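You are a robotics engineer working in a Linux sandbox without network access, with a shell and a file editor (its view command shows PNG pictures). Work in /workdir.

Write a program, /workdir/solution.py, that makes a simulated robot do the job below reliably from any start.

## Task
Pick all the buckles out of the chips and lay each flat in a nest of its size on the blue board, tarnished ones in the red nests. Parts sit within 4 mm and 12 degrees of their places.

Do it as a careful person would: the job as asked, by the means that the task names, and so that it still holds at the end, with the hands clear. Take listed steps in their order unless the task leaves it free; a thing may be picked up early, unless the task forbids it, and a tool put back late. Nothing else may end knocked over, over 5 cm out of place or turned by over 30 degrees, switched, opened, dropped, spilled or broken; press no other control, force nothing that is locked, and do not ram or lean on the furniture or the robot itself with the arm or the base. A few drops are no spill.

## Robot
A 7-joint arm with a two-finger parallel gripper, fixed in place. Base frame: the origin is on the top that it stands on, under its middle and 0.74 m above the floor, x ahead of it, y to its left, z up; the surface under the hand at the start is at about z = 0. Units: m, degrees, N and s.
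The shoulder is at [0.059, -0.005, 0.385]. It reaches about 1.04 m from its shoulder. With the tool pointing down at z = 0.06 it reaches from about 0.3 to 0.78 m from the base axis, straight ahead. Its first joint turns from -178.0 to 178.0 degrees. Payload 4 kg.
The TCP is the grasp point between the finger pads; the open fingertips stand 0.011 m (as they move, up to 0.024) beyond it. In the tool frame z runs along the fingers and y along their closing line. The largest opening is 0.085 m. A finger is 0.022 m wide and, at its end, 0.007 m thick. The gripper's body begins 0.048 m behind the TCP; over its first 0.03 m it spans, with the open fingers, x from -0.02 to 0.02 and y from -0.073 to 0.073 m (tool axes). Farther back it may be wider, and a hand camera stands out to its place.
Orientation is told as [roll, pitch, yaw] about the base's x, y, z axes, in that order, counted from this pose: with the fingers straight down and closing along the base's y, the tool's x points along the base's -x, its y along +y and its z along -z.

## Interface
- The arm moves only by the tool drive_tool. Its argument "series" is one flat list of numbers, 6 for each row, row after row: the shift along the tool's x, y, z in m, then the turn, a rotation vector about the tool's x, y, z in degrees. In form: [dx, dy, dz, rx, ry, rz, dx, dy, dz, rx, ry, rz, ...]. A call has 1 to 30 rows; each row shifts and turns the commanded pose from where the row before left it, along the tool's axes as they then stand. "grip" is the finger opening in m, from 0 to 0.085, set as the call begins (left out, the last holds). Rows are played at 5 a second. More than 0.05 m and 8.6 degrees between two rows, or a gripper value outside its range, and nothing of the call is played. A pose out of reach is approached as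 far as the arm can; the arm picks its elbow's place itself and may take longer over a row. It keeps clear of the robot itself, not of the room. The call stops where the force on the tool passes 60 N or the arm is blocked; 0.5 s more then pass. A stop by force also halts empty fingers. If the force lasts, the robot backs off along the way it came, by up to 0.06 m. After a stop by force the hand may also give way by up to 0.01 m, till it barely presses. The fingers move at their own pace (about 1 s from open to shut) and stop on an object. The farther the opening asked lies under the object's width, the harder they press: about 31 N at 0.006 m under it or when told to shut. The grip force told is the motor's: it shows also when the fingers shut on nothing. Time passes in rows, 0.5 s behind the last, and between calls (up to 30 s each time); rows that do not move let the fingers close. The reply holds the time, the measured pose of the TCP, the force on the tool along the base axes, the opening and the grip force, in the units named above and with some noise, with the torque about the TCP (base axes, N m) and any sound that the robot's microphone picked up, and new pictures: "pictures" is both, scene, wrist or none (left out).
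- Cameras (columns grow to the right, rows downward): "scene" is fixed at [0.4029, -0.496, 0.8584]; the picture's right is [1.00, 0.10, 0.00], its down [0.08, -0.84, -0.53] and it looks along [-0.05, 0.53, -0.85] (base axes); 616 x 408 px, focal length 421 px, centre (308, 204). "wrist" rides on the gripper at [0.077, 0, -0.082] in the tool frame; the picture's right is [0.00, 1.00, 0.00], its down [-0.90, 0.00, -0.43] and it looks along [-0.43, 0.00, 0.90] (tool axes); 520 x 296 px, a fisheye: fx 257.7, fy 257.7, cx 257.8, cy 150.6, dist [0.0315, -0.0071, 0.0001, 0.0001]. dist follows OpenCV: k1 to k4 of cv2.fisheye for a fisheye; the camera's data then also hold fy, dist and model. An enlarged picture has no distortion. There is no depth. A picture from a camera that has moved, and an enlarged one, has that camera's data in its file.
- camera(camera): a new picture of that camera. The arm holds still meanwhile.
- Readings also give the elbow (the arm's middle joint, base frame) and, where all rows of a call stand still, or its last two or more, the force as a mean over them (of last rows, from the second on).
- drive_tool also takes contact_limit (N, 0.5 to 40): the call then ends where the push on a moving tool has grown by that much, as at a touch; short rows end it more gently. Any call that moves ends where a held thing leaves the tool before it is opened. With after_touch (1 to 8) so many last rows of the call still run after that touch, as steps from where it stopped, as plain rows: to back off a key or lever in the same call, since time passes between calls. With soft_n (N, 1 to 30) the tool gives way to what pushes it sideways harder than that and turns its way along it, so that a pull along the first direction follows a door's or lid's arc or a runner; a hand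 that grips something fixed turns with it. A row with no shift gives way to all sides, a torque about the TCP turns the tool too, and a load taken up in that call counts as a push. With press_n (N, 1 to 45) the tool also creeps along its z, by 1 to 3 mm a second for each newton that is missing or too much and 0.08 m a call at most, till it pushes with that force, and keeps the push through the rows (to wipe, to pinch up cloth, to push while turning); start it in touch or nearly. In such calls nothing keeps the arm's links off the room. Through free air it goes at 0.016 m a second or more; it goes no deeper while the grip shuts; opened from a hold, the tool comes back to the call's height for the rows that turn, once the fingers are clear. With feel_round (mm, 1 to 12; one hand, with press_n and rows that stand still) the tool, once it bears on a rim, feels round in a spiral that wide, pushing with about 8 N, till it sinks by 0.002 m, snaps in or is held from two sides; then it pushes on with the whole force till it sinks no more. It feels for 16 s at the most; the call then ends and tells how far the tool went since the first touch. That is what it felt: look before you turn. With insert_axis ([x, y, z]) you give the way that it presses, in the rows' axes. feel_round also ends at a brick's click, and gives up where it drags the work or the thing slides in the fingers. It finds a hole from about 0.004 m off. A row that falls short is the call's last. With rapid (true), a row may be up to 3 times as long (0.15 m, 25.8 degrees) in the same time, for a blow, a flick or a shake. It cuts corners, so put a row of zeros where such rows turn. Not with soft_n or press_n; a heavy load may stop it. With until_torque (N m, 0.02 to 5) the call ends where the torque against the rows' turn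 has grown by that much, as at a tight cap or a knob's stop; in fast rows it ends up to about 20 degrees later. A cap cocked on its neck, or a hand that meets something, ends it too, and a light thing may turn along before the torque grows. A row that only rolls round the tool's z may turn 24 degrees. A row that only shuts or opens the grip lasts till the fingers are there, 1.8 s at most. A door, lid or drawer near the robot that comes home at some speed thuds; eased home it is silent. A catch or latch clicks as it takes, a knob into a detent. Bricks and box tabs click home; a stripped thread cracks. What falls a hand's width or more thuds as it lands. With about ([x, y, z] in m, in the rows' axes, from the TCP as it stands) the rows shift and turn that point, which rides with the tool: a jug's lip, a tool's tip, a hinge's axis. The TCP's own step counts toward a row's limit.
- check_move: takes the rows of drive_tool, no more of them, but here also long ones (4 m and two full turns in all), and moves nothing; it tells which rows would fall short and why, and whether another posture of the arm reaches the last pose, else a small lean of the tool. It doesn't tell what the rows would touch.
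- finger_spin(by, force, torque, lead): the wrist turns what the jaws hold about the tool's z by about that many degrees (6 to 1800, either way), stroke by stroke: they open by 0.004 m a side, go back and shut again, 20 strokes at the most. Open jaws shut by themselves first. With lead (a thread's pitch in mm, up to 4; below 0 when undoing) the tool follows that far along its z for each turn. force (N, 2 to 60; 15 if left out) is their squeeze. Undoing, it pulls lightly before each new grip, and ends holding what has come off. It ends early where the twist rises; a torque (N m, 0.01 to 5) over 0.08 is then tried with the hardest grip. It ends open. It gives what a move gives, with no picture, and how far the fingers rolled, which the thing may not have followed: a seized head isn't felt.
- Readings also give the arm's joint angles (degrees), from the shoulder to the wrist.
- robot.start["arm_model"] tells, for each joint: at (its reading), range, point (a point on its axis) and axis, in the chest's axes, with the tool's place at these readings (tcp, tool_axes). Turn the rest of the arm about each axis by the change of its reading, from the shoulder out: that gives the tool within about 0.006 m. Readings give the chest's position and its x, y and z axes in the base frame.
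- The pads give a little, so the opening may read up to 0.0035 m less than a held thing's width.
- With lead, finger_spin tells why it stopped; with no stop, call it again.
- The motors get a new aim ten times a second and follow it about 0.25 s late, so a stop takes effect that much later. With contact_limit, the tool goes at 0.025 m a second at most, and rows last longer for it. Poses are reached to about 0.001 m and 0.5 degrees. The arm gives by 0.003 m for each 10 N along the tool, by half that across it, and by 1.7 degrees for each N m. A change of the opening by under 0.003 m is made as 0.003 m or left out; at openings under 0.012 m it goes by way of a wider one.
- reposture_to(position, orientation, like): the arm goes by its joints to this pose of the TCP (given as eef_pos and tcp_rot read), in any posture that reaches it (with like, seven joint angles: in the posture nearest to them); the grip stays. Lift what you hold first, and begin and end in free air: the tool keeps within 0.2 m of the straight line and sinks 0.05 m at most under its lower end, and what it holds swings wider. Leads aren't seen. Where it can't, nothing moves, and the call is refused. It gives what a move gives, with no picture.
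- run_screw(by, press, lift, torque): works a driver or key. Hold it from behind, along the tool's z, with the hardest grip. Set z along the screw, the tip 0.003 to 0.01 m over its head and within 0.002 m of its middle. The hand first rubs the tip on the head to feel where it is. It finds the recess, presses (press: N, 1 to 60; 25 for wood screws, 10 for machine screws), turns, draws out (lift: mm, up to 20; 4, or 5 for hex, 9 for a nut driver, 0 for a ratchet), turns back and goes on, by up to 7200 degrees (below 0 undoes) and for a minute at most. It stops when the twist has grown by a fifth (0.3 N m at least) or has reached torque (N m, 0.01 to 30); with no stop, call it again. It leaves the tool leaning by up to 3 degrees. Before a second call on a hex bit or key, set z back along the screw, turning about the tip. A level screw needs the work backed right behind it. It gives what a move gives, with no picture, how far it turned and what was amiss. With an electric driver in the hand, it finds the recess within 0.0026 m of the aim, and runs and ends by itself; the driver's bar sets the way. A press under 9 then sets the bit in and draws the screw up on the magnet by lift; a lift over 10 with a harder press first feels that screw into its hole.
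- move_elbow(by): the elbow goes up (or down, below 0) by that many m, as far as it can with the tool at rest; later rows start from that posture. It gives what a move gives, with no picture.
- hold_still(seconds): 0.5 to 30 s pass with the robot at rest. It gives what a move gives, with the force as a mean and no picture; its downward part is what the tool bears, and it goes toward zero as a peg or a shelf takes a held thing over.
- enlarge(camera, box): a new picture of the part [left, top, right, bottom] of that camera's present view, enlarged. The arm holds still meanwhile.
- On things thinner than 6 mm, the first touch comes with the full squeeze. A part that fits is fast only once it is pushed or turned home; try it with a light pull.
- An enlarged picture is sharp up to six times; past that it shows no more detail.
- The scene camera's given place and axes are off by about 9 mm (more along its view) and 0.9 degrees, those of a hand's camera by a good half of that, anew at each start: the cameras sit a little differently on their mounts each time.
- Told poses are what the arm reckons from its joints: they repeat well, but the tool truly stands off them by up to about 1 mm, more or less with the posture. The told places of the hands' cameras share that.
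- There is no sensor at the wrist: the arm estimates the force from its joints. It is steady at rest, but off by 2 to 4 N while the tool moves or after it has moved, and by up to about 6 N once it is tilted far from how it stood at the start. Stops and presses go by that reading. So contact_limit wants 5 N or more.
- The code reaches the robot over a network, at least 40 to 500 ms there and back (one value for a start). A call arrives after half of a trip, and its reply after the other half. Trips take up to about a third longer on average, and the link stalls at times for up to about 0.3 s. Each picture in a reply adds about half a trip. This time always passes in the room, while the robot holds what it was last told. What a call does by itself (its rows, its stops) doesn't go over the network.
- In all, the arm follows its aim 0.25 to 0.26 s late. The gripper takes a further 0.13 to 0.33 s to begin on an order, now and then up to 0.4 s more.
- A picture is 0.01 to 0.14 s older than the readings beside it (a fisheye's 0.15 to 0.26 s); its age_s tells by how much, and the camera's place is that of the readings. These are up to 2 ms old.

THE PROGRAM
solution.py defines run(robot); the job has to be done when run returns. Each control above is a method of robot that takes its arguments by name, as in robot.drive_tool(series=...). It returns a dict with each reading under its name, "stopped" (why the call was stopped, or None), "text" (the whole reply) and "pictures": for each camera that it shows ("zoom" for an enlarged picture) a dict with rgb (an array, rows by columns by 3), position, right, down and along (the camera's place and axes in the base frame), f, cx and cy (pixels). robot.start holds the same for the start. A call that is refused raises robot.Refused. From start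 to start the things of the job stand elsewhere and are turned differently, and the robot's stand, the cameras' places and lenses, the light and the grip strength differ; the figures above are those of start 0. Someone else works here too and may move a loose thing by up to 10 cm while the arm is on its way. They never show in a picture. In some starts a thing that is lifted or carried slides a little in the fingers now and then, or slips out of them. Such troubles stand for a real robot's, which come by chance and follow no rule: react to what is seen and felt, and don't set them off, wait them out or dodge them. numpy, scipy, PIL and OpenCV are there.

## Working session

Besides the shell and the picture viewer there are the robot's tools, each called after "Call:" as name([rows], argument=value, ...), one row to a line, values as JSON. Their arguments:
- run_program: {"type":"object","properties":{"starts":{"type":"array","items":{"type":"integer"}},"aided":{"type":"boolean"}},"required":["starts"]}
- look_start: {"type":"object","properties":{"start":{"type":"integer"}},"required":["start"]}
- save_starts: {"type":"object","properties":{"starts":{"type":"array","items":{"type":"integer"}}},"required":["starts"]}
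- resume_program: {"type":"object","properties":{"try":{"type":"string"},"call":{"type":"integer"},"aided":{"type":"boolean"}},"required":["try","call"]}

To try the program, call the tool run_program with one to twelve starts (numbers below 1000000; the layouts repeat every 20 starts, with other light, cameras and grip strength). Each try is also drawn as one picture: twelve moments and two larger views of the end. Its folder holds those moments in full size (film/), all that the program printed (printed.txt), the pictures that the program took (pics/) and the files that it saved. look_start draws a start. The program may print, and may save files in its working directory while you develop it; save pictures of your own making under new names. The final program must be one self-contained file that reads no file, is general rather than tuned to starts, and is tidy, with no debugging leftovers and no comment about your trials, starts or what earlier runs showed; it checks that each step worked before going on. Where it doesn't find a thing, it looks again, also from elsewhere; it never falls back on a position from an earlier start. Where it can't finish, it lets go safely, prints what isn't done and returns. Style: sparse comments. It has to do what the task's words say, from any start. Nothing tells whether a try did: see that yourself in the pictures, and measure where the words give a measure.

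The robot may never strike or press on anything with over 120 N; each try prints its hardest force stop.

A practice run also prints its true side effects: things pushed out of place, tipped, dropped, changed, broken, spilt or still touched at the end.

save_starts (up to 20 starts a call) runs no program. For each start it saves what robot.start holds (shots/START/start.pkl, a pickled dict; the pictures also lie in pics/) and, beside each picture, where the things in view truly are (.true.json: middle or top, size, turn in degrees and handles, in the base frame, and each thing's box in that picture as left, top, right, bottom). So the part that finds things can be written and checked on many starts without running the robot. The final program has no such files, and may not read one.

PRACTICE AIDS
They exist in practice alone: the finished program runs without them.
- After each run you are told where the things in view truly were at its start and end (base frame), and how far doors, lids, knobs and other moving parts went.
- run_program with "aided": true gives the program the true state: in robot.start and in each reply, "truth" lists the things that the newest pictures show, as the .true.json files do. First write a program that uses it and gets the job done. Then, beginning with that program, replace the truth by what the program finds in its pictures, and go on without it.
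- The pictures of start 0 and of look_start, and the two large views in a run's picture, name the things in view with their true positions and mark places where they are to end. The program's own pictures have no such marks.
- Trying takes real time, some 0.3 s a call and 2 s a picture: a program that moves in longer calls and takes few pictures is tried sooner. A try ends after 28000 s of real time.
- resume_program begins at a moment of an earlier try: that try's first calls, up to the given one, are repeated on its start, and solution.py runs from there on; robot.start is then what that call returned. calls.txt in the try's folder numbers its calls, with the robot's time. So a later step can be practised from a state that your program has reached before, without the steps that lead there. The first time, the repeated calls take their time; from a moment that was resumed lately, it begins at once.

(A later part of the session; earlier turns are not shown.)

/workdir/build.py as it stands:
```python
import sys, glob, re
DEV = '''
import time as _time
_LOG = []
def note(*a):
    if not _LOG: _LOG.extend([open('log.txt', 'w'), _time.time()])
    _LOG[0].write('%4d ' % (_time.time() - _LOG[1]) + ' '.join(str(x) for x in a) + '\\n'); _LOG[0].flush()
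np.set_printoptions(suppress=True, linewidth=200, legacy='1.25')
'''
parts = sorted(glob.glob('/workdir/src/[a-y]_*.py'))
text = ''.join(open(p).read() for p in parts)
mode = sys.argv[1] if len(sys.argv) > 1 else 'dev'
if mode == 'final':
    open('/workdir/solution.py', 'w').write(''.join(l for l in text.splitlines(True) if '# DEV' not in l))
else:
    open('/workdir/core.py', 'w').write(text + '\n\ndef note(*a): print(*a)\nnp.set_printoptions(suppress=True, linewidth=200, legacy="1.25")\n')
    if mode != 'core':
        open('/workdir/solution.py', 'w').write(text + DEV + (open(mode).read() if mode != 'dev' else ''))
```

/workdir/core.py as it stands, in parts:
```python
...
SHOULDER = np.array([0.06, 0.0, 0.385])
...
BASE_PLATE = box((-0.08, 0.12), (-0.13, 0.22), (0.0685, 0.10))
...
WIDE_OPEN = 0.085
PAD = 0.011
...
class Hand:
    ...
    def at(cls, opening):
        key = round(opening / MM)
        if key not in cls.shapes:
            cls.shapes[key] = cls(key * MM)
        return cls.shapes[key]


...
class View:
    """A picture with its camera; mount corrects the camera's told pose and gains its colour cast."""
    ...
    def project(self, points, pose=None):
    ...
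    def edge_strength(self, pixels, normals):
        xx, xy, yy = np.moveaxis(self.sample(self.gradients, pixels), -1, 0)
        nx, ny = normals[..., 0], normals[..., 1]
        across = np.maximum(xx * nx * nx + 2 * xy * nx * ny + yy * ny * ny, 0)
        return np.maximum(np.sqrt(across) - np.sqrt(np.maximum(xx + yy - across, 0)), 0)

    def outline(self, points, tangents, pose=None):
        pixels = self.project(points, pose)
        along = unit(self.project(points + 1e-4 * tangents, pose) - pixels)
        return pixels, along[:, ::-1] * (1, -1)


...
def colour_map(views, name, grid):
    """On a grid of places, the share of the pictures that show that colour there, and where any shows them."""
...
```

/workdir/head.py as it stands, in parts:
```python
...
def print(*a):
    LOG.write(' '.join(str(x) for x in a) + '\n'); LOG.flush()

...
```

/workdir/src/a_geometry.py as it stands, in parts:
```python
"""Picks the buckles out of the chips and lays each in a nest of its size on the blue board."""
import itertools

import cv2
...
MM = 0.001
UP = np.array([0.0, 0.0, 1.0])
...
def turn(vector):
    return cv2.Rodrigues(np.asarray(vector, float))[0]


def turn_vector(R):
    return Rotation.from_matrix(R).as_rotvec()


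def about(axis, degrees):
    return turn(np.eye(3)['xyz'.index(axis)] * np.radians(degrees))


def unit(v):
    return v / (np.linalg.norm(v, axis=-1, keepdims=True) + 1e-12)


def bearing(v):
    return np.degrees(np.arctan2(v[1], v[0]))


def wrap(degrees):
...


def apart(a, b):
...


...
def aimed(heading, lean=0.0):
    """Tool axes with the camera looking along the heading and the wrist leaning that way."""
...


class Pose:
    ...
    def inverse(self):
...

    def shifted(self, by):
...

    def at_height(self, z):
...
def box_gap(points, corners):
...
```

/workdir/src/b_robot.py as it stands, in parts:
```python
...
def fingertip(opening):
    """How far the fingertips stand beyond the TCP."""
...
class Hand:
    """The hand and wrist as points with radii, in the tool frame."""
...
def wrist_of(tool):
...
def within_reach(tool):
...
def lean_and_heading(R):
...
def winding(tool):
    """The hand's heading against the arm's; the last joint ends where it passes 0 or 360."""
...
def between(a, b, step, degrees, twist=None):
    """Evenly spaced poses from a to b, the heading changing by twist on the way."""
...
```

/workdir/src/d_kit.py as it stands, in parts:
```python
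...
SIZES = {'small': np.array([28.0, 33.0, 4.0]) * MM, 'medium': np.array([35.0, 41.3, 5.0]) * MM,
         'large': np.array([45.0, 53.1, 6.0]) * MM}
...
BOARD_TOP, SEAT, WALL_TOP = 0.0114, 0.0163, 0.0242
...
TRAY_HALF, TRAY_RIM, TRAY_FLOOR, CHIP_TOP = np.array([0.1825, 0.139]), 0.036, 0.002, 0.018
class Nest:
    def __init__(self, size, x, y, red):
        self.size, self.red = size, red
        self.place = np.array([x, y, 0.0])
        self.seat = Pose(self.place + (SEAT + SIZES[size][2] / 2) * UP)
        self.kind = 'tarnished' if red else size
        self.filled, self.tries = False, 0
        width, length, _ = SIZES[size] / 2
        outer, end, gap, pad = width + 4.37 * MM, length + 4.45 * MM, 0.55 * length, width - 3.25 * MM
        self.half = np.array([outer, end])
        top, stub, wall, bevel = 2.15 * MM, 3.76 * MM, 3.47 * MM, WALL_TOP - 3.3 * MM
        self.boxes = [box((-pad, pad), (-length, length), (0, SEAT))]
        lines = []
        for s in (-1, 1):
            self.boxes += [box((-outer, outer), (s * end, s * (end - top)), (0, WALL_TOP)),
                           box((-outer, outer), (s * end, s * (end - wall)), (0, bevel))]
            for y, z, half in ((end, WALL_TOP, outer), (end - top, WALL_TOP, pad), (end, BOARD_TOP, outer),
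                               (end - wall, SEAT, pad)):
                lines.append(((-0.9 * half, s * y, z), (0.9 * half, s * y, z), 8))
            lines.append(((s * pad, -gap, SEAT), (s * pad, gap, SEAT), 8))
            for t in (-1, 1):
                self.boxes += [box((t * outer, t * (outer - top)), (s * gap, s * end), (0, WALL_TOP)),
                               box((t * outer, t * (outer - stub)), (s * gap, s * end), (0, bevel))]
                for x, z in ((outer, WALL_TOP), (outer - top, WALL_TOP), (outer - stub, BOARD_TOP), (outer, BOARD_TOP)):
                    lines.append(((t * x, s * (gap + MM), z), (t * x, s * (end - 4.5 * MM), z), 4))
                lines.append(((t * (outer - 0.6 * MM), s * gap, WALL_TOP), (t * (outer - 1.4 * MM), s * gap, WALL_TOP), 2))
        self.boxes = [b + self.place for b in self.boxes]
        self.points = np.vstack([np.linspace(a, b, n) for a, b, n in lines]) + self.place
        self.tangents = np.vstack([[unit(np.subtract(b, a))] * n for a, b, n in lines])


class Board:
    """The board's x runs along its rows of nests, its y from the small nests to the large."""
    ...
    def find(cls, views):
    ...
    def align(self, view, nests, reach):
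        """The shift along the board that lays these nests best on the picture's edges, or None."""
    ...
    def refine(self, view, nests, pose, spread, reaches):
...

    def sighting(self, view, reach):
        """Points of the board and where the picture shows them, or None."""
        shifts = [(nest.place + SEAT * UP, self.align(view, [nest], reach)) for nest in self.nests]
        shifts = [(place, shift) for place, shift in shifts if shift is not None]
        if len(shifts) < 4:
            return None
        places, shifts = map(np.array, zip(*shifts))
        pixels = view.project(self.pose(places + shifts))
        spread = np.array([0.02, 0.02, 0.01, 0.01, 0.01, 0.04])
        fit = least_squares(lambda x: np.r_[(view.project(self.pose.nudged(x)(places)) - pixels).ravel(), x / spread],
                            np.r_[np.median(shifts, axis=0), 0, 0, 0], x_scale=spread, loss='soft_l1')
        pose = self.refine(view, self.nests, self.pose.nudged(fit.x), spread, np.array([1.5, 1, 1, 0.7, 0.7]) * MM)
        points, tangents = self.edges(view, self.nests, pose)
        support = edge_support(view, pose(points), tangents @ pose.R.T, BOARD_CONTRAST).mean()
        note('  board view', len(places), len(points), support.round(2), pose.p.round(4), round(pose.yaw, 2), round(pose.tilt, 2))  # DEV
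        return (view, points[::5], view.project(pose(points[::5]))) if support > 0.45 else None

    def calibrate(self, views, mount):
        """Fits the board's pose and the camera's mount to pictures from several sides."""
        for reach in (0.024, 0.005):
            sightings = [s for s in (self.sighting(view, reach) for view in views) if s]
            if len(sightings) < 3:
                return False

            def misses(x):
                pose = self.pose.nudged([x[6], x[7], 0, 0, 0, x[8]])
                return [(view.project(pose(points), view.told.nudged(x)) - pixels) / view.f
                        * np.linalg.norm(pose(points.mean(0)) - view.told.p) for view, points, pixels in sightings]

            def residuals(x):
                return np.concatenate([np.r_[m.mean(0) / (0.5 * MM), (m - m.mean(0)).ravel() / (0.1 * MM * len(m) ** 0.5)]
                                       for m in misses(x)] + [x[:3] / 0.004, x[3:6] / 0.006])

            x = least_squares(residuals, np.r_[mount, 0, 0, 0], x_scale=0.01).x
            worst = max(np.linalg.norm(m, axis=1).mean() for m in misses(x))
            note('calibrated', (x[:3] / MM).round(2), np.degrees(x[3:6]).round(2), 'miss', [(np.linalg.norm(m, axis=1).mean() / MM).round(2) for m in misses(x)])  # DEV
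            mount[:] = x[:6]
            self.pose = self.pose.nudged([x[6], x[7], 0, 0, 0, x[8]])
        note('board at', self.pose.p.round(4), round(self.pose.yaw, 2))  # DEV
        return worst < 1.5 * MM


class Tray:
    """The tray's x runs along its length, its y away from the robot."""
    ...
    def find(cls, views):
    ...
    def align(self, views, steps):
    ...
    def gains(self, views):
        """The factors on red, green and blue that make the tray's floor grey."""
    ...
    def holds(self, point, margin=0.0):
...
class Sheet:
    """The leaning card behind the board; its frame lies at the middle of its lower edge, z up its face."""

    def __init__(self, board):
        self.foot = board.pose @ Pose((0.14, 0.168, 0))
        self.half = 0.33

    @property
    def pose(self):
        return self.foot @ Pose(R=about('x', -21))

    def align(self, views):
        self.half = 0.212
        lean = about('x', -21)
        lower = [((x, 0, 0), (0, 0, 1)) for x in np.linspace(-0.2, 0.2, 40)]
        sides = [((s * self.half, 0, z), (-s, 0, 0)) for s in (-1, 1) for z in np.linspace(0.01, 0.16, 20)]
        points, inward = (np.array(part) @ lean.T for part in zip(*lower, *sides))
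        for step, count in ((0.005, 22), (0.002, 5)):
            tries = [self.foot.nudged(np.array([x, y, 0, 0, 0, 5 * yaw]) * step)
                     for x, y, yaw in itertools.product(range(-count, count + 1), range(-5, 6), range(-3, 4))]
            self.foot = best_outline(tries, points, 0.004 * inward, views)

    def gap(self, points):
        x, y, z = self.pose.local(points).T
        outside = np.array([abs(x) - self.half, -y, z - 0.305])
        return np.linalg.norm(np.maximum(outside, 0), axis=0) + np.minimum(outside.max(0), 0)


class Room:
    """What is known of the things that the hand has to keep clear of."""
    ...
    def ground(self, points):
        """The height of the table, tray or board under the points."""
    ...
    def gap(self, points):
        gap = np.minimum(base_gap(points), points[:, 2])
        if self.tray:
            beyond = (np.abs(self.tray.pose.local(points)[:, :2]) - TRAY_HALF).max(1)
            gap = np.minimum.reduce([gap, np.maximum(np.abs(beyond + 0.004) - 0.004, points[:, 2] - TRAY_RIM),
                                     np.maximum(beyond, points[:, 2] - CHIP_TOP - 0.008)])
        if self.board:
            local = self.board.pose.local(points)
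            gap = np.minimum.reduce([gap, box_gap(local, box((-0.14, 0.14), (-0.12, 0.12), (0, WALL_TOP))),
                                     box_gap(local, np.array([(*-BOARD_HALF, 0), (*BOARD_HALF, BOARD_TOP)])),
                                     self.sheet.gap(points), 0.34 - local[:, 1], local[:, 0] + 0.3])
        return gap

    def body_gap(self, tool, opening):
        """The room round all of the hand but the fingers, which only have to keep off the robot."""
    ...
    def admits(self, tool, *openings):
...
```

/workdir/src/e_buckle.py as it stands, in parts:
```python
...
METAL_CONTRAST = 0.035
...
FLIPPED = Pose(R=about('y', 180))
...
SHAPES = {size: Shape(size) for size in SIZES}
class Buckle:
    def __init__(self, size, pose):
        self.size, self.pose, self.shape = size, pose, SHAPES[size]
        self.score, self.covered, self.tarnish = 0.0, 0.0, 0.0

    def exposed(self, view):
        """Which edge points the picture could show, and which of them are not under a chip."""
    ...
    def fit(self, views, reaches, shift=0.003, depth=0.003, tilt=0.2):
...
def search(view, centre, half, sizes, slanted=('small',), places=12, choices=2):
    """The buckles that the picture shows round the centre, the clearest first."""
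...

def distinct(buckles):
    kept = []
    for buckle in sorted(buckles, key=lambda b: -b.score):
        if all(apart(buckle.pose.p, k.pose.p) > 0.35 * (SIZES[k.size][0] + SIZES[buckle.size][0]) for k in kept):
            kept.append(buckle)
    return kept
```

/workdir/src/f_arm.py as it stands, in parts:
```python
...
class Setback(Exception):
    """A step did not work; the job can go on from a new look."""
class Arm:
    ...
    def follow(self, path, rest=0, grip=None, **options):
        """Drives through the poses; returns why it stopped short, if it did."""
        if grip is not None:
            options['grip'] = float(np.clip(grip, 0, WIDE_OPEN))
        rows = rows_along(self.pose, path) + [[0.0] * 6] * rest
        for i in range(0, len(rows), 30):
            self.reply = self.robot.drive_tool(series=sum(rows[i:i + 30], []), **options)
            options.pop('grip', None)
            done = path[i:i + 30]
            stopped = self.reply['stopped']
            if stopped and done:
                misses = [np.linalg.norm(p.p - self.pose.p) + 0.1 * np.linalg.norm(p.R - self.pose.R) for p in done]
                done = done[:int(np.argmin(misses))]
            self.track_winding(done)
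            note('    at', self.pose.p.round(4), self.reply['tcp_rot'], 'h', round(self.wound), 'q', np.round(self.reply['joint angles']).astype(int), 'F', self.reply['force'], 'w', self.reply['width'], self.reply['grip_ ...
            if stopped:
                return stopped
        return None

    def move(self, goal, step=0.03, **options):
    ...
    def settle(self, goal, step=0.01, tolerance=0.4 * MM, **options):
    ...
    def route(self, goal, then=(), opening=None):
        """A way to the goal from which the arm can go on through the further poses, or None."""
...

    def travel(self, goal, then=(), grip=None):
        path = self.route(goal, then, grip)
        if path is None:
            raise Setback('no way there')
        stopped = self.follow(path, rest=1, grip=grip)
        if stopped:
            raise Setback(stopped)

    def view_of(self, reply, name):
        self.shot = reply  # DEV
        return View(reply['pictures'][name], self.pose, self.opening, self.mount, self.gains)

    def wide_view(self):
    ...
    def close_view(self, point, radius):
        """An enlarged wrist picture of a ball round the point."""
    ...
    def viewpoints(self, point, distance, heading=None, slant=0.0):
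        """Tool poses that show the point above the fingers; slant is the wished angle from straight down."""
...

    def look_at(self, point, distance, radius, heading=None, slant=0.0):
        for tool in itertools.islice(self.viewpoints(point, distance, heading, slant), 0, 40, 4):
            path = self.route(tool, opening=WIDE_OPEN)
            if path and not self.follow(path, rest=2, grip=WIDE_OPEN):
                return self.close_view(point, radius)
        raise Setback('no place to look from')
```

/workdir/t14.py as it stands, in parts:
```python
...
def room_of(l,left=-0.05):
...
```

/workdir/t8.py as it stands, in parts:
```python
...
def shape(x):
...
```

View /workdir/v/a.png

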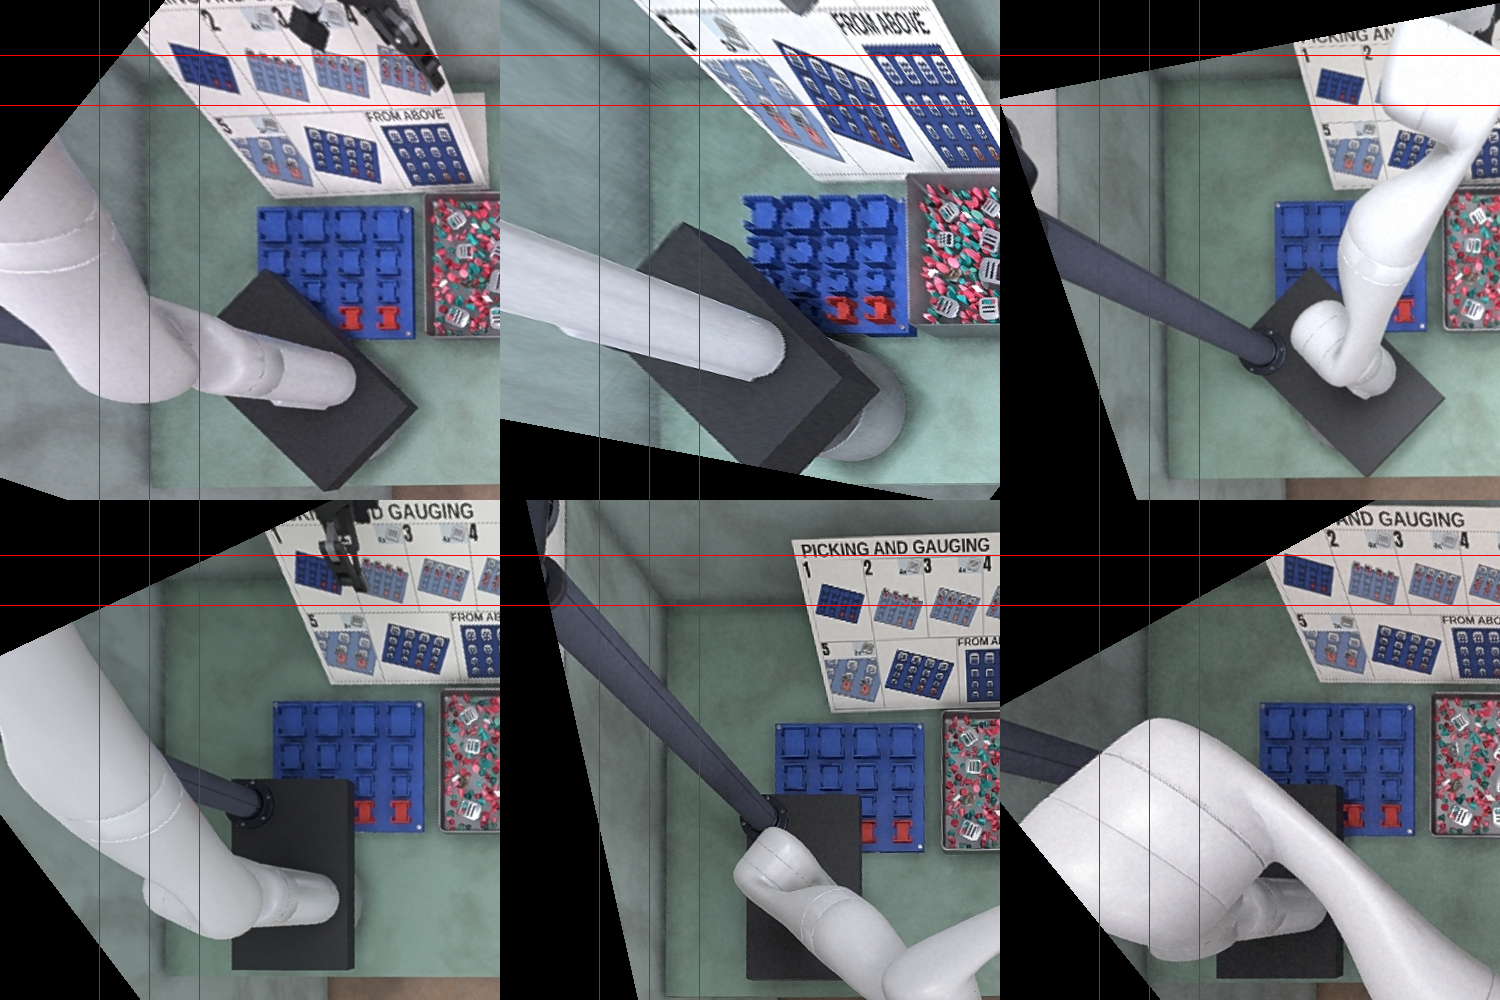

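```bash
cd /workdir && python3 - <<'E'
p='src/d_kit.py'; s=open(p).read()
s=s.replace("0.34 - local[:, 1], local[:, 0] + 0.3]","0.355 - local[:, 1], local[:, 0] + 0.35]")
s=s.replace("        self.filled, self.tries = False, 0\n","        self.filled, self.tries, self.grips = False, 0, None\n")
s=s.replace('''    def sighting(self, view, reach):''','''    def seen_in(self, view, point):
        """The board's pose as this picture shows it near the point."""
        nests = [n for n in self.nests if apart(self.pose(n.place), point) < 0.1]
        shift = self.align(view, nests, 3 * MM)
        if shift is None:
            return self.pose
        return self.refine(view, nests, self.pose @ Pose(shift), [MM, MM, 0.4 * MM, 1e-4, 1e-4, 0.004],
                           np.array([0.8, 0.6, 0.5]) * MM)

    def nest_near(self, point):
        return min(self.nests, key=lambda nest: apart(self.pose(nest.place), point))

    def sighting(self, view, reach):''')
open(p,'w').write(s)

p='src/e_buckle.py'; s=open(p).read()
s=s.replace("        self.score, self.covered, self.tarnish = 0.0, 0.0, 0.0\n","        self.score, self.covered, self.tarnish, self.tries = 0.0, 0.0, 0.0, 0\n")
s=s.replace('''    @property
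    def kind(self):''','''    def at(self, pose):
        moved = copy.copy(self)
        moved.pose = pose
        return moved

    def refit(self, views, **spread):
        return self.at(self.pose).fit(views, (1.5, 1.0, 0.8), **spread).fit(views, (0.6, 0.5, 0.4), **spread)

    @property
    def kind(self):''')
s=s.replace('''def distinct(buckles):''','''def find_held(view, expected):
    """The buckle in the fingers, which may have slid and swung between the pads."""
    points, tangents = (part[::2] for part in (expected.shape.upper, expected.shape.tangents))
    shifts = np.array([(x, 0, z) for x in range(-8, 9) for z in range(-6, 9, 2)]) * MM @ view.tool.R.T
    seen = expected.exposed(view)[0][::2]
    proposals = []
    for pitch in range(-35, 36, 7):
        pose = Pose(expected.pose.p, turn(view.tool.R[:, 1] * np.radians(pitch)) @ expected.pose.R)
        _, normals = view.outline(pose(points[seen]), tangents[seen] @ pose.R.T)
        strength = view.edge_strength(view.project(pose(points[seen]) + shifts[:, None]), normals)
        support = (strength ** 2 / (strength ** 2 + METAL_CONTRAST ** 2)).sum(1)
        proposals += [(support[i], pose.shifted(shifts[i])) for i in np.argsort(support)[-2:]]
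    poses = [expected.pose] + [pose for _, pose in sorted(proposals, key=lambda proposal: -proposal[0])[:4]]
    return max((expected.at(pose).refit([view], depth=0.002) for pose in poses), key=lambda buckle: buckle.score)


def distinct(buckles):''')
open(p,'w').write(s)
p='src/a_geometry.py'; s=open(p).read()
s=s.replace("import itertools\n","import copy\nimport itertools\n")
open(p,'w').write(s)

p='src/f_arm.py'; s=open(p).read()
i=s.index('    def look_at(')
s=s[:i]+'''    def face(self, point, distance, heading=None, slant=0.0):
        for tool in itertools.islice(self.viewpoints(point, distance, heading, slant), 0, 40, 4):
            path = self.route(tool, opening=WIDE_OPEN)
            if path and not self.follow(path, rest=2, grip=WIDE_OPEN):
                return
        raise Setback('no place to look from')

    def look_at(self, point, distance, radius, heading=None, slant=0.0):
        self.face(point, distance, heading, slant)
        return self.close_view(point, radius)


'''
s=s.replace('''    def travel(self, goal, then=(), grip=None):
        path = self.route(goal, then, grip)
        if path is None:
            raise Setback('no way there')
        stopped = self.follow(path, rest=1, grip=grip)
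        if stopped:
            raise Setback(stopped)
''','''    def travel(self, goal, then=(), grip=None):
        """Goes to the goal if there is a way."""
        path = self.route(goal, then, grip)
        if path:
            self.insist(self.follow(path, rest=1, grip=grip))
        return bool(path)

    @staticmethod
    def insist(stopped):
        if stopped:
            raise Setback(stopped)
''')
s=s.replace('''    @property
    def opening(self):''','''    @property
    def tip(self):
        return self.pose((0, 0, fingertip(self.opening)))

    @property
    def opening(self):''')
s=s.replace("self.reply['grip_force'], stopped or '')","self.reply['grip_force'], (stopped or '')[:90])")
open(p,'w').write(s)
E
cat > src/g_grip.py <<'E'
# ---------------------------------------------------------------- grips

PLAY = 0.006
SQUEEZE = 0.007
SHORTFALLS = np.array([0, 2, 5, 8, 11, 14, 17, 23, 26, 29, 31]) * MM


class Grip:
    """Where the hand stands in a buckle's frame.

    The fingers close across the heading; their deepest point lies along it from the middle, and sink lower."""

    def __init__(self, size, heading, lean, along, sink):
        rim, R = SHAPES[size].rim, aimed(heading, lean)
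        self.size, self.heading, self.lean, self.along, self.sink = size, heading, lean, along, sink
        across = rim @ R[:, 1]
        self.width = np.ptp(across) + 0.25 * MM
        tip = fingertip(self.width)
        deepest = about('z', heading) @ (along, 0, -sink) + R[:, 1] * (across.max() + across.min()) / 2
        self.tool = Pose(deepest - R @ (-PAD * np.clip(lean / 25, -1, 1), 0, tip), R)
        local = self.tool.local(rim)
        depth = np.minimum(PAD - abs(local[:, 0]), tip - local[:, 2])
        sides = [across > across.max() - 0.2 * MM, across < across.min() + 0.2 * MM]
        self.bite = min(depth[side].max() for side in sides)
        self.span = min((depth[side] > 0.2 * MM).sum() for side in sides) * 0.9 * SHAPES[size].scale

    @property
    def weakness(self):
        return (max(0, 3.5 - self.bite / MM) + 0.25 * max(0, 8 - self.span / MM)
                + (abs(self.along) / SIZES[self.size][1] * 3) ** 2)

    def __repr__(self):  # DEV
        return f'<grip h {self.heading:.0f} lean {self.lean:.0f} along {self.along / MM:.1f} sink {self.sink / MM:.1f} bite {self.bite / MM:.1f} span {self.span / MM:.1f}>'  # DEV


def ways_out(room, tool, openings):
    """Poses through which the hand gets from just above the board into free air, the farthest first."""
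    beyond = BASE_PLATE[1, :2] - tool.p[:2]
    for back in (UP, -tool.R[:, 2], unit(-tool.R[:, 2] * (1, 1, 0)), np.eye(3)[beyond.argmin()]):
        for reach in (0.04, 0.025):
            way = [tool.shifted(reach * back + 0.01 * UP), tool.shifted(reach * back), tool.shifted(reach / 3 * back)]
            if all(room.admits(pose, *openings) for pose in way):
                return way[:2]
    return None


class Placement:
    """How a hand that holds a buckle so brings it to a nest, or short of it where the base plate is in the way."""

    def __init__(self, room, nest, hold, width, short=0.0):
        self.nest, self.short, self.way = nest, short, None
        self.seat = nest.seat @ Pose((0, short, 0))
        seated = room.board.pose @ self.seat @ hold.inverse()
        openings = (width, width + PLAY)
        tips = seated(np.vstack([Hand.at(opening).tips for opening in openings]))
        self.clear = max(WALL_TOP - tips[:, 2].min(), WALL_TOP - SEAT) + 1.2 * MM
        self.drop = max(room.rise(tips), (WALL_TOP - SEAT) * (short > 0), 0) + 0.4 * MM
        near, release = seated.shifted(self.clear * UP), seated.shifted(self.drop * UP)
        if room.admits(near, width) and room.admits(release, *openings):
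            out = ways_out(room, near, openings)
            self.way = out and [*out, near, release]

    @property
    def cost(self):
        return self.drop / 0.003 + (self.short > 0) * 5 + self.short / 0.008


def diagonals(size):
    rim = SHAPES[size].upper[:, :2]
    spans = rim[:, None] - rim[None]
    longest = spans.reshape(-1, 2)[np.linalg.norm(spans, axis=2).argmax()]
    return [sign * bearing(longest) + side for sign in (1, -1) for side in (90, -90)]


def table_grips(size):
    """The grips that can be taken of a buckle on the table."""
    half, sink = SIZES[size][1] / 2, SIZES[size][2] / 2
    grips = [Grip(size, heading, lean, along * half, sink) for heading in (90, 270, 0, 180)
             for lean in (0, 35, 40, 45, 50, 54, 58, 62) for along in np.arange(-0.5, 0.55, 0.125)]
    grips += [Grip(size, heading, lean, 0, sink) for heading in diagonals(size) for lean in range(45, 64, 3)]
    return [grip for grip in grips if grip.bite > 1.1 * MM]


def nest_grips(room, nest):
    """The table grips with which a buckle gets to the nest, the best first, with their costs."""
    if nest.grips is None:
        options = []
        for grip in table_grips(nest.size):
            for short in SHORTFALLS[:1 if nest.size != 'small' or sum(cost < 8 for cost, _ in options) else None]:
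                placement = Placement(room, nest, grip.tool.inverse(), grip.width, short)
                if placement.way:
                    tightest = min(room.body_gap(tool, grip.width + PLAY) for tool in placement.way)
                    options.append((grip.weakness + placement.cost + max(0, grip.lean - 50) / 10
                                    + max(0, 0.007 - tightest) / 0.002, grip))
                    break
        nest.grips = sorted(options, key=lambda option: option[0])[:12]
        note('grips for', nest.kind, (room.board.pose(nest.place) / MM).round(), [(round(c, 1), g) for c, g in nest.grips[:2]])  # DEV
    return nest.grips


def pick_grips(room, buckle, views, others):
    """The grips for a buckle wherever it lies, the best first, each with the tool's pose and the chips in its way."""
    frame = buckle.pose if buckle.pose.R[2, 2] > 0 else buckle.pose @ FLIPPED
    size, options = buckle.size, []
    among_chips = room.tray.holds(frame.p)
    for heading in (90, 270, 0, 180):
        down = -frame.R[2] @ about('z', heading)
        upright = np.degrees(np.arctan2(-down[0], -down[2]))
        for extra, along, sink in itertools.product((0, 15, 30, 45), np.arange(-0.75, 0.8, 0.125), (0, MM, 2.5 * MM)):
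            grip = Grip(size, heading, upright + extra, along * SIZES[size][1] / 2, SIZES[size][2] / 2 + sink)
            tool = frame @ grip.tool
            if grip.bite < 1.1 * MM or not within_reach(tool):
                continue
            hand = Hand.at(grip.width + PLAY)
            soles = tool(hand.soles)
            rise = room.rise(tool(hand.tips))
            if rise > 1.2 * MM:
                continue
            chips = 0.0
            if among_chips:
                seen = colour_map(views, 'chip', np.c_[soles[:, :2], np.maximum(soles[:, 2], 0.012)][None])[0][0]
                chips = ((0.25 + seen) * np.maximum(CHIP_TOP - soles[:, 2], 0)).mean() / MM
            crowded = sum(box_gap(other.pose.local(soles), np.outer((-0.5, 0.5), SIZES[other.size]) - [[0, 0, 0.01], [0, 0, 0]]).min() < MM
                          for other in others if apart(other.pose.p, frame.p) < 0.08)
            options.append((grip.weakness + 0.7 * chips + 4 * crowded + extra / 20 + 4 * abs(tool.R[2, 1])
                            + 1.5 * (heading % 180 == 0) + 0.3 * (heading == 270), grip, tool.shifted(max(rise - 0.3 * MM, 0) * UP), chips))
    return [option[1:] for option in sorted(options, key=lambda option: option[0])]


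def approach(tool):
    """The direction nearest to straight up that runs along the pads."""
    return unit(UP - tool.R[:, 1] * tool.R[2, 1])


def shove_way(room, start, end):
    """Poses that bring the shut fingertips' leading edge from the start to the end, as square to that line as can be."""
    direction = unit(end - start)
    tips = Hand.at(0).tips
    choices = itertools.product(range(-60, 61, 5), (*range(40, 62, 5), 63, 65, 66, 67))
    for skew, lean in sorted(choices, key=lambda choice: abs(choice[0]) + abs(choice[1] - 50) / 3):
        R = aimed(bearing(-direction) + skew, lean)
        points = tips @ R.T
        lowest = points[:, 2].min()
        low = points[points[:, 2] < lowest + 1.5 * MM]
        lead = low[low @ direction > (low @ direction).max() - 0.3 * MM].mean(0)
        first, last = (Pose(point - (lead[0], lead[1], lowest), R) for point in (start, end))
        if room.admits(last, 0) and room.admits(first, 0):
            out = ways_out(room, first, (0,))
            if out:
                yield [*out, first, last]


E
cat > src/h_job.py <<'E'
# ---------------------------------------------------------------- the job

KINDS = ('large', 'medium', 'small', 'tarnished')
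STATIONS = [(x, y) for y in (-0.23, -0.27) for x in (0.40, 0.47, 0.33, 0.54)]


class Job:
    def __init__(self, robot):
        self.room = Room()
        self.arm = Arm(robot, self.room)
        self.loose = []

    def open_nests(self, kind=None):
        return [nest for nest in self.room.board.nests if not nest.filled and kind in (None, nest.kind)]

    # -------- finding things

    def find_kit(self):
        arm, room = self.arm, self.room
        scene = View(arm.robot.start['pictures']['scene'])
        room.tray = Tray.find([scene])
        arm.insist(arm.move(arm.pose.at_height(max(0.34, arm.pose.p[2]))))
        places = [room.tray.pose((0, -0.02, 0.32))] if room.tray else []
        views = []
        for place in places + [about('z', angle) @ (0.45, 0, 0.34) for angle in (0, 30, -30, -60)]:
            for heading in (240, 180, 130):
                if arm.travel(Pose(place, aimed(bearing(place - SHOULDER) + heading)), grip=WIDE_OPEN):
                    views.append(arm.wide_view())
            room.tray, room.board = Tray.find(views), Board.find(views + [scene])
            if room.tray and room.board:
                room.sheet = Sheet(room.board)
                arm.gains = room.tray.gains(views)
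                if self.calibrate():
                    room.tray.align(views, (0.005, 0.002))
                    return
            room.board = None
        raise Setback('the tray and the board were not found')

    def calibrate(self):
        arm, board = self.arm, self.room.board
        views = [arm.look_at(board.pose((*place, SEAT)), 0.24, 0.105, board.pose.yaw + heading, slant)
                 for heading, place, slant in ((180, (0.06, 0.0), 15), (270, (0.0, 0.05), 0),
                                               (90, (-0.03, 0.05), 0), (0, (0.07, 0.05), 15))]
        if not board.calibrate(views, arm.mount):
            return False
        self.room.sheet = Sheet(board)
        views = []
        for x in (0.0, 0.25):
            arm.face(board.pose((x, 0.17, 0.03)), 0.42, board.pose.yaw + 90, 30)
            views.append(arm.wide_view())
        self.room.sheet.align(views)
        note('sheet', board.pose.local(self.room.sheet.foot.p).round(3), round(wrap(self.room.sheet.foot.yaw - board.pose.yaw), 1))  # DEV
        return True

    def scan(self, centre, heading=None, slant=0.0, least=0.25):
        """Looks round the centre and adds the buckles there to the loose ones."""
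        view = self.arm.look_at(centre, 0.34, 0.1, heading, slant)
        sizes = {nest.size for nest in self.open_nests()}
        seated = [self.room.board.pose(nest.place) for nest in self.room.board.nests if nest.filled]
        found = [buckle for buckle in search(view, centre, 0.085, sorted(sizes), places=14)
                 if buckle.score > least and all(apart(buckle.pose.p, place) > 0.008 for place in seated)]
        self.loose = distinct(self.loose + found)
        return found

    def survey_tray(self, turn_by=0, slant=0.0, least=0.25):
        tray = self.room.tray.pose
        for x, y in ((-1, 1), (0, 1), (1, 1), (1, -1), (0, -1), (-1, -1)):
            self.scan(tray((0.112 * x, 0.064 * y, 0.017)), tray.yaw - 90 + turn_by, slant, least)
        note('survey', len(self.loose), *[f'\n   {b}' for b in self.loose])  # DEV

    def inspect(self, expected):
        """The buckle as a close look finds it, with the pictures."""
        arm, size, views = self.arm, expected.size, []
        candidates = [expected]
        for turn_by, slant in ((0, 0), (50, 20)):
            heading = lean_and_heading(arm.pose.R)[1] + turn_by
            views.append(arm.look_at(expected.pose.p, 0.15, 0.75 * SIZES[size][1] + 0.012, heading, slant))
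            candidates = [buckle.refit(views) for buckle in candidates]
            if max(buckle.score for buckle in candidates) < 0.75:
                found = search(views[-1], expected.pose.p, 0.016, [size], [size], places=3, choices=3)
                candidates += [buckle.refit(views) for buckle in found]
            buckle = max(candidates, key=lambda candidate: candidate.score)
            note('  seen', buckle, truth(self, buckle.pose.p))  # DEV
            if buckle.score > 0.6:
                break
        buckle.tries = expected.tries
        return buckle, views

    # -------- moving one buckle

    def handle(self, expected):
        """Brings a buckle one step on; where it ends up joins the loose ones until it is seen seated."""
        buckle, views = self.inspect(expected)
        if buckle.score < 0.2:
            self.scan(expected.pose.p * (1, 1, 0) + 0.015 * UP)
            return
        board = self.room.board
        nest = board.nest_near(buckle.pose.p)
        if nest.kind == buckle.kind and not nest.filled and apart(board.pose(nest.place), buckle.pose.p) < 0.05:
            pass
        nests = [n for n in self.open_nests(buckle.kind) if apart(board.pose(n.place), buckle.pose.p) < 0.04]
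        if nests:
            nest = max(nests, key=lambda n: n.tries)
            lying = (board.seen_in(views[-1], buckle.pose.p) @ nest.seat).inverse() @ buckle.pose
            note('  in nest', (lying.p / MM).round(1), round(lying.yaw, 1), round(lying.tilt, 1), truth(self, buckle.pose.p, nest))  # DEV
            if np.abs(lying.p).max() < 2 * MM and lying.tilt < 5 and abs(lying.yaw) < 5:
                nest.filled = True
                return
            if self.shove(buckle, nest, lying):
                return
        if not self.open_nests(buckle.kind):
            return
        buckle.tries += 1
        planned = self.pick(buckle, views)
        if not self.place(planned):
            self.set_down()

    def target(self, kind):
        """The open nest of that kind that is hardest to reach and has been tried least."""
        nests = [nest for nest in self.open_nests(kind) if nest_grips(self.room, nest)]
        if not nests:
            raise Setback('no nest in reach')
        return max(nests, key=lambda nest: (-(nest.tries // 3), nest.grips[0][0]))

    def pick(self, buckle, views):
        """Lifts the buckle; returns the nest that the grip was chosen for, if any."""
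        arm, room = self.arm, self.room
        options = [(None, *option) for option in pick_grips(room, buckle, views, self.loose)[:60:3]]
        if room.ground(buckle.pose.p[None])[0] == 0 and buckle.pose.tilt < 8:
            buckle.pose = Pose(buckle.pose.at_height(SIZES[buckle.size][2] / 2).p, about('z', buckle.pose.yaw))
            nest = self.target(buckle.kind)
            options = [(nest, grip, buckle.pose @ grip.tool, 0) for cost, grip in nest.grips
                       if cost < nest.grips[0][0] + 2] + options
        for nest, grip, tool, chips in options:
            hover = tool.shifted(0.035 * approach(tool))
            if (room.admits(tool, grip.width, grip.width + PLAY) and room.admits(hover, grip.width + PLAY)
                    and arm.travel(hover, [tool], grip.width + 0.03)):
                break
        else:
            self.loose.append(buckle)
            raise Setback('no grip in reach')
        note('  grip', grip, 'chips', round(chips, 1), 'for', nest and nest.place[:2])  # DEV
        view = arm.close_view(buckle.pose.p, 0.75 * SIZES[buckle.size][1] + 0.008)
        hold = tool.inverse() @ buckle.pose
        again = buckle.refit([view], shift=0.002, depth=0.0005, tilt=0.03)
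        note('  again', again)  # DEV
        self.loose.append(buckle)
        if again.score < 0.35 * buckle.score:
            raise Setback('the buckle has moved')
        tool = tool.shifted((again.pose.p - buckle.pose.p) * (1, 1, 0))
        back = approach(tool)
        arm.insist(arm.move(tool.shifted(0.012 * back), 0.012, rest=1, grip=grip.width + PLAY))
        arm.settle(tool.shifted(0.012 * back))
        arm.move(tool, 0.003, rest=2, contact_limit=16)
        arm.grip(grip.width - SQUEEZE)
        caught = abs(arm.opening - grip.width) < 1.6 * MM
        note('  closed', round(arm.opening / MM, 1), 'of', round(grip.width / MM, 1), 'high', round((arm.pose.p - tool.p) @ back / MM, 1))  # DEV
        if not caught:
            arm.grip(grip.width + PLAY)
            arm.move(hover)
            raise Setback('the fingers missed')
        hold = arm.pose.inverse() @ buckle.pose
        self.loose.remove(buckle)
        arm.held = buckle.at(Pose(hold.p * (1, 0, 1), hold.R))
        arm.insist(arm.move(hover, 0.01, rest=2))
        if room.tray.holds(buckle.pose.p) and (buckle.covered > 0.02 or buckle.score < 0.7):
            self.shed()
        self.check_hold()
        return nest

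    def shed(self):
        """Tips the held buckle over the tray, so that chips on it fall back."""
        arm, room = self.arm, self.room
        start, centre = arm.pose, arm.pose(arm.held.pose.p)
        inside = room.tray.pose.local(centre).clip((-0.12, -0.08, 0.05), (0.12, 0.08, 0.05))
        slope = np.degrees(np.arcsin((start @ arm.held.pose).R[:, 2] @ np.cross(start.R[:, 1], UP)))
        for angle, turn_by in itertools.product((55, -40), (0, 45, -45, 90, -90, 135, -135, 180)):
            heading = lean_and_heading(start.R)[1] + turn_by
            level, tipped = (Pose(room.tray.pose(inside) - R @ arm.held.pose.p, R) for R in (aimed(heading), aimed(heading, angle)))
            if room.admits(tipped, arm.opening) and 10 < winding(tipped) < 350 and arm.travel(tipped):
                shake = [tipped.shifted(s * 0.006 * tipped.R[:, 0]) for s in (1, -1, 1, -1, 0)]
                arm.insist(arm.follow(shake, rest=2))
                return

    def check_hold(self):
        """Measures where the buckle sits in the fingers; returns the picture."""
        arm = self.arm
        expected = arm.held.at(arm.pose @ arm.held.pose)
        view = arm.close_view(expected.pose.p, 0.75 * SIZES[expected.size][1] + 0.016)
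        seen = expected.refit([view], depth=0.001)
        if seen.score < 0.7:
            seen = max(seen, find_held(view, expected), key=lambda buckle: buckle.score)
        change = expected.pose.inverse() @ seen.pose  # DEV
        note('  held', seen, 'change', (change.p / MM).round(1), np.degrees(turn_vector(change.R)).round(1), truth(self, seen.pose.p))  # DEV
        if seen.score > 0.3:
            arm.held = seen.at(arm.pose.inverse() @ seen.pose)
        return view

    def place(self, planned):
        """Lays the held buckle in a nest, if the grip allows it."""
        arm, room = self.arm, self.room
        options = [Placement(room, nest, arm.held.pose, arm.opening) for nest in self.open_nests(arm.held.kind)]
        options = [p for p in options if p.way and (p.nest is planned or p.drop < DIRECT_DROP)]
        options.sort(key=lambda p: (p.nest is not planned, p.cost))
        if planned and not any(p.nest is planned for p in options):
            shorts = (Placement(room, planned, arm.held.pose, arm.opening, short) for short in SHORTFALLS[1:])
            options = list(itertools.islice((p for p in shorts if p.way), 3)) + options
        placement = next((p for p in options if arm.travel(p.way[0], p.way[1:])), None)
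        if placement is None:
            return False
        nest, (free, far, near, _) = placement.nest, placement.way
        nest.tries += 1
        note('  place', nest.kind, nest.place[:2], 'drop', round(placement.drop / MM, 1), 'short', placement.short)  # DEV
        look = near.shifted(0.005 * unit(far.p - near.p))
        arm.insist(arm.follow(between(arm.pose, far, 0.02, 6) + between(far, look, 0.01, 6), rest=2))
        view = self.check_hold()
        board = room.board.seen_in(view, room.board.pose(nest.place))
        note('  board off', (room.board.pose.local(board(nest.place)) - nest.place).round(4))  # DEV
        final = Placement(room, nest, arm.held.pose, arm.opening, placement.short)
        seated = board @ final.seat @ arm.held.pose.inverse()
        arm.insist(arm.settle(seated.shifted(final.clear * UP), 0.004, 0.3 * MM))
        if final.drop < final.clear - 0.3 * MM:
            arm.move(seated.shifted(final.drop * UP), 0.002, rest=2, contact_limit=8)
        note('  release high', round((arm.pose.p[2] - seated.p[2]) / MM, 1), 'off', ((arm.pose.p - seated.p)[:2] / MM).round(1))  # DEV
        self.release(board @ final.seat)
        arm.insist(arm.follow([near, *between(near, far, 0.012, 6), free]))
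        return True

    def release(self, pose):
        arm = self.arm
        self.loose.append(arm.held.at(pose))
        arm.held = None
        arm.grip(arm.opening + PLAY)

    def set_down(self):
        """Lays the held buckle on the table, turned so that it can be gripped for its nest."""
        arm, room = self.arm, self.room
        held = arm.held
        grips = [grip for _, grip in self.target(held.kind).grips[:1]]
        options = []
        for (x, y), yaw in itertools.product(STATIONS, range(0, 360, 15)):
            lying = Pose(room.board.pose((x, y, SIZES[held.size][2] / 2)), about('z', yaw))
            tool, regrip = lying @ held.pose.inverse(), lying @ grips[0].tool
            crowded = any(apart(other.pose.p, lying.p) < 0.07 for other in self.loose)
            if not crowded and room.admits(regrip, grips[0].width + 0.03) and within_reach(tool):
                span = np.linalg.norm(wrist_of(regrip) - SHOULDER)
                options.append((abs(winding(tool) - arm.wound) / 150 + abs(winding(regrip) - winding(tool)) / 150
                                + abs(span - 0.45) / 0.1 + 5 * (not 25 < winding(regrip) < 345), len(options), lying, tool))
        for _, _, lying, tool in sorted(options)[:12]:
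            points = np.vstack([Hand.at(arm.opening).soles, held.pose(held.shape.rim)])
            tool = tool.shifted((room.rise(tool(points)) + 0.5 * MM) * UP)
            hover = tool.shifted(0.035 * UP)
            if room.admits(tool, arm.opening + PLAY) and arm.travel(hover, [tool]):
                arm.insist(arm.move(tool.shifted(0.006 * UP), 0.012))
                arm.move(tool, 0.002, rest=2, contact_limit=8)
                self.release(lying)
                arm.insist(arm.move(hover, 0.015))
                return
        raise Setback('no place to lay it down')

    def shove(self, buckle, nest, lying):
        """Pushes a buckle that lies short of its nest toward it with the shut fingers."""
        arm, room = self.arm, self.room
        if not (lying.p[1] > 1.5 * MM and abs(lying.p[0]) < 0.008 and abs(lying.yaw) < 30 and lying.tilt < 40):
            return False
        seat = room.board.pose @ nest.seat
        tail = lying(buckle.shape.rim)[:, 1].max()
        last = max(SIZES[nest.size][1] / 2 + 0.3 * MM, tail - 0.016)
        start, end = (seat((lying.p[0], y, 0)) * (1, 1, 0) + (WALL_TOP + 0.5 * MM) * UP for y in (tail + 0.005, last))
        for way in itertools.islice(shove_way(room, start, end), 8):
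            if arm.travel(way[0], way[1:], grip=0):
                note('  shove', round(tail / MM, 1), 'to', round(last / MM, 1), 'lean', np.degrees(np.linalg.norm(lean_and_heading(way[0].R)[0])).round(), 'skew', round(wrap(lean_and_heading(way[0].R)[1] - seat.yaw - 90)))  # DEV
                free, far, first, final = way
                nest.tries += 1
                self.loose.append(buckle.at(seat @ Pose((0, last - SIZES[nest.size][1] / 2, 0))))
                arm.insist(arm.follow(between(arm.pose, far, 0.02, 6) + between(far, first, 0.01, 6), rest=1))
                arm.settle(first)
                arm.move(final, 0.002, rest=2, contact_limit=8)
                arm.insist(arm.follow(between(arm.pose, first, 0.008, 6) + between(first, far, 0.012, 6) + [free]))
                return True
        return False

    def recover(self):
        arm = self.arm
        if arm.held:
            place = arm.tip
            arm.grip(arm.opening + PLAY)
            arm.held = None
            arm.move(arm.pose.shifted(0.03 * UP))
            self.scan(place * (1, 1, 0) + 0.015 * UP)

    def work(self):
        for _ in range(120):
            self.loose = [buckle for buckle in self.loose if buckle.tries < 6]
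            if not self.loose or not self.open_nests():
                return
            buckle = min(self.loose, key=lambda b: (self.room.tray.holds(b.pose.p), b.tries, KINDS.index(b.kind), -b.score))
            self.loose.remove(buckle)
            note('HANDLE', buckle, 'open', len(self.open_nests()))  # DEV
            try:
                self.handle(buckle)
            except Setback as setback:
                note('SETBACK', str(setback)[:100])  # DEV
                self.recover()

    def run(self):
        self.find_kit()
        self.survey_tray()
        self.work()


DIRECT_DROP = 0.012


def run(robot):
    Job(robot).run()
E
python3 - <<'E'
p='/workdir/build.py'; s=open(p).read()
s=s.replace("np.set_printoptions(suppress=True, linewidth=200, legacy='1.25')\n'''","""def truth(job, point, nest=None):
    things = [k for k in job.arm.shot.get('truth') or [] if apart(k['centre'], point) < 0.03]
    if not things: return ''
    k = min(things, key=lambda k: np.linalg.norm(k['centre'] - point))
    if nest: return f"| TRUE {((job.room.board.pose @ nest.seat).local(k['centre']) / MM).round(1)} yaw {wrap(k['yaw'] - job.room.board.pose.yaw):.0f} tilt {k['tilt']} z {k['foot_top_z']}"
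    return f"| true {k['name'][:4]} {(np.array(k['centre']) / MM).round()} yaw {k['yaw']} tilt {k['tilt']}"
np.set_printoptions(suppress=True, linewidth=200, legacy='1.25')
'''""")
open(p,'w').write(s)
E
python3 build.py dev && cat > t20.py <<'E'
from t14 import *
import time
for l,idx,left in (('A',(0,1,2,5,8,12),-0.15),('A',(0,),-0.03),('C',(2,),-0.05),('E',(1,2),-0.05),('D',(0,1,2,4,8,12),-0.05)):
    r=room_of(l,left)
    for i in idx:
        n=r.board.nests[i]; t=time.time(); print(l,i,end=' '); gs=nest_grips(r,n)
        if gs:
            g=gs[0][1]; sh=next(s for s in SHORTFALLS if Placement(r,n,g.tool.inverse(),g.width,s).way)
            print('     short',sh,round(time.time()-t,1),'s')
            if sh>0:
                seat=r.board.pose@n.seat
                for y0,y1 in ((sh+0.0215,max(sh+0.0005,0.0168)),(0.035,0.0168)):
                    a,b=(seat((0,y,0))*(1,1,0)+(WALL_TOP+0.0005)*UP for y in (y0,y1))
                    w=next(shove_way(r,a,b),None)
                    print('     shove',y0,y1,w and (np.degrees(np.linalg.norm(lean_and_heading(w[0].R)[0])).round(),round(wrap(lean_and_heading(w[0].R)[1]-seat.yaw-90))))
E
python3 t20.py
```

```text
A 0 grips for small [ 34. 209.   0.] []
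A 1 grips for small [ 86. 158.   0.] [(17.6, <grip h 35 lean 63 along 0.0 sink 2.0 bite 1.3 span 1.7>), (17.9, <grip h 35 lean 60 along 0.0 sink 2.0 bite 1.4 span 1.7>)]
     short 0.026000000000000002 1.8 s
     shove 0.0475 0.026500000000000003 (55.0, -40)
     shove 0.035 0.0168 (60.0, -45)
A 2 grips for tarnished [137. 107.   0.] [(6.6, <grip h 35 lean 48 along 0.0 sink 2.0 bite 1.3 span 1.7>), (6.6, <grip h 35 lean 51 along 0.0 sink 2.0 bite 1.3 span 1.7>)]
     short 0.0 2.3 s
A 5 grips for small [122. 195.   0.] [(6.6, <grip h 35 lean 51 along 0.0 sink 2.0 bite 1.3 span 1.7>), (6.8, <grip h 35 lean 54 along 0.0 sink 2.0 bite 1.4 span 1.7>)]
     short 0.0 2.1 s
A 8 grips for medium [112. 287.   0.] [(0.9, <grip h 90 lean 35 along 0.0 sink 2.5 bite 3.1 span 6.3>), (1.2, <grip h 90 lean 35 along 2.6 sink 2.5 bite 2.9 span 6.3>)]
     short 0.0 0.8 s
A 12 grips for large [162. 336.   0.] [(0.1, <grip h 90 lean 0 along 0.0 sink 3.0 bite 5.4 span 21.6>), (0.1, <grip h 270 lean 0 along 0.0 sink 3.0 bite 5.4 span 21.6>)]
     short 0.0 1.1 s
A 0 grips for small [ 34. 209.   0.] [(15.8, <grip h 90 lean 62 along 4.1 sink 2.0 bite 2.5 span 5.0>), (16.0, <grip h 90 lean 62 along 2.1 sink 2.0 bite 2.3 span 5.6>)]
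     short 0.029 1.9 s
     shove 0.0505 0.029500000000000002 (63.0, 0)
     shove 0.035 0.0168 (66.0, 10)
C 2 grips for tarnished [100. 212.   0.] [(5.4, <grip h 90 lean 50 along 6.2 sink 2.0 bite 2.2 span 4.5>), (5.8, <grip h 90 lean 50 along 8.2 sink 2.0 bite 2.2 span 3.4>)]
     short 0.0 0.8 s
E 1 grips for small [ 86. 228.   0.] [(6.6, <grip h 145 lean 48 along 0.0 sink 2.0 bite 1.3 span 1.7>), (6.6, <grip h 145 lean 51 along 0.0 sink 2.0 bite 1.3 span 1.7>)]
     short 0.0 0.9 s
E 2 grips for tarnished [137. 177.   0.] [(5.1, <grip h 90 lean 54 along 0.0 sink 2.0 bite 2.5 span 5.0>), (5.1, <grip h 90 lean 54 along -2.1 sink 2.0 bite 2.3 span 5.0>)]
     short 0.0 0.9 s
D 0 grips for small [-22. 172.   0.] [(15.1, <grip h 90 lean 62 along 4.1 sink 2.0 bite 2.5 span 5.0>), (15.1, <grip h 90 lean 62 along 2.1 sink 2.0 bite 2.3 span 5.6>)]
     short 0.023 2.0 s
     shove 0.0445 0.0235 (63.0, 0)
     shove 0.035 0.0168 (65.0, 0)
D 1 grips for small [ 50. 172.   0.] []
D 2 grips for tarnished [122. 172.   0.] [(6.7, <grip h 0 lean 35 along 4.1 sink 2.0 bite 1.3 span 1.7>), (6.8, <grip h 0 lean 50 along -2.1 sink 2.0 bite 1.1 span 1.7>)]
     short 0.0 1.4 s
D 4 grips for small [-22. 224.   0.] [(2.0, <grip h 90 lean 50 along -2.1 sink 2.0 bite 2.5 span 5.0>), (2.3, <grip h 90 lean 50 along 0.0 sink 2.0 bite 2.3 span 4.5>)]
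     short 0.0 1.1 s
D 8 grips for medium [-22. 282.   0.] [(0.9, <grip h 90 lean 35 along 0.0 sink 2.5 bite 3.1 span 6.3>), (1.0, <grip h 90 lean 50 along -2.6 sink 2.5 bite 3.1 span 6.3>)]
     short 0.0 0.9 s
D 12 grips for large [-22. 352.   0.] [(0.1, <grip h 90 lean 0 along 0.0 sink 3.0 bite 5.4 span 21.6>), (0.1, <grip h 90 lean 35 along 0.0 sink 3.0 bite 3.9 span 8.1>)]
     short 0.0 1.4 s
```

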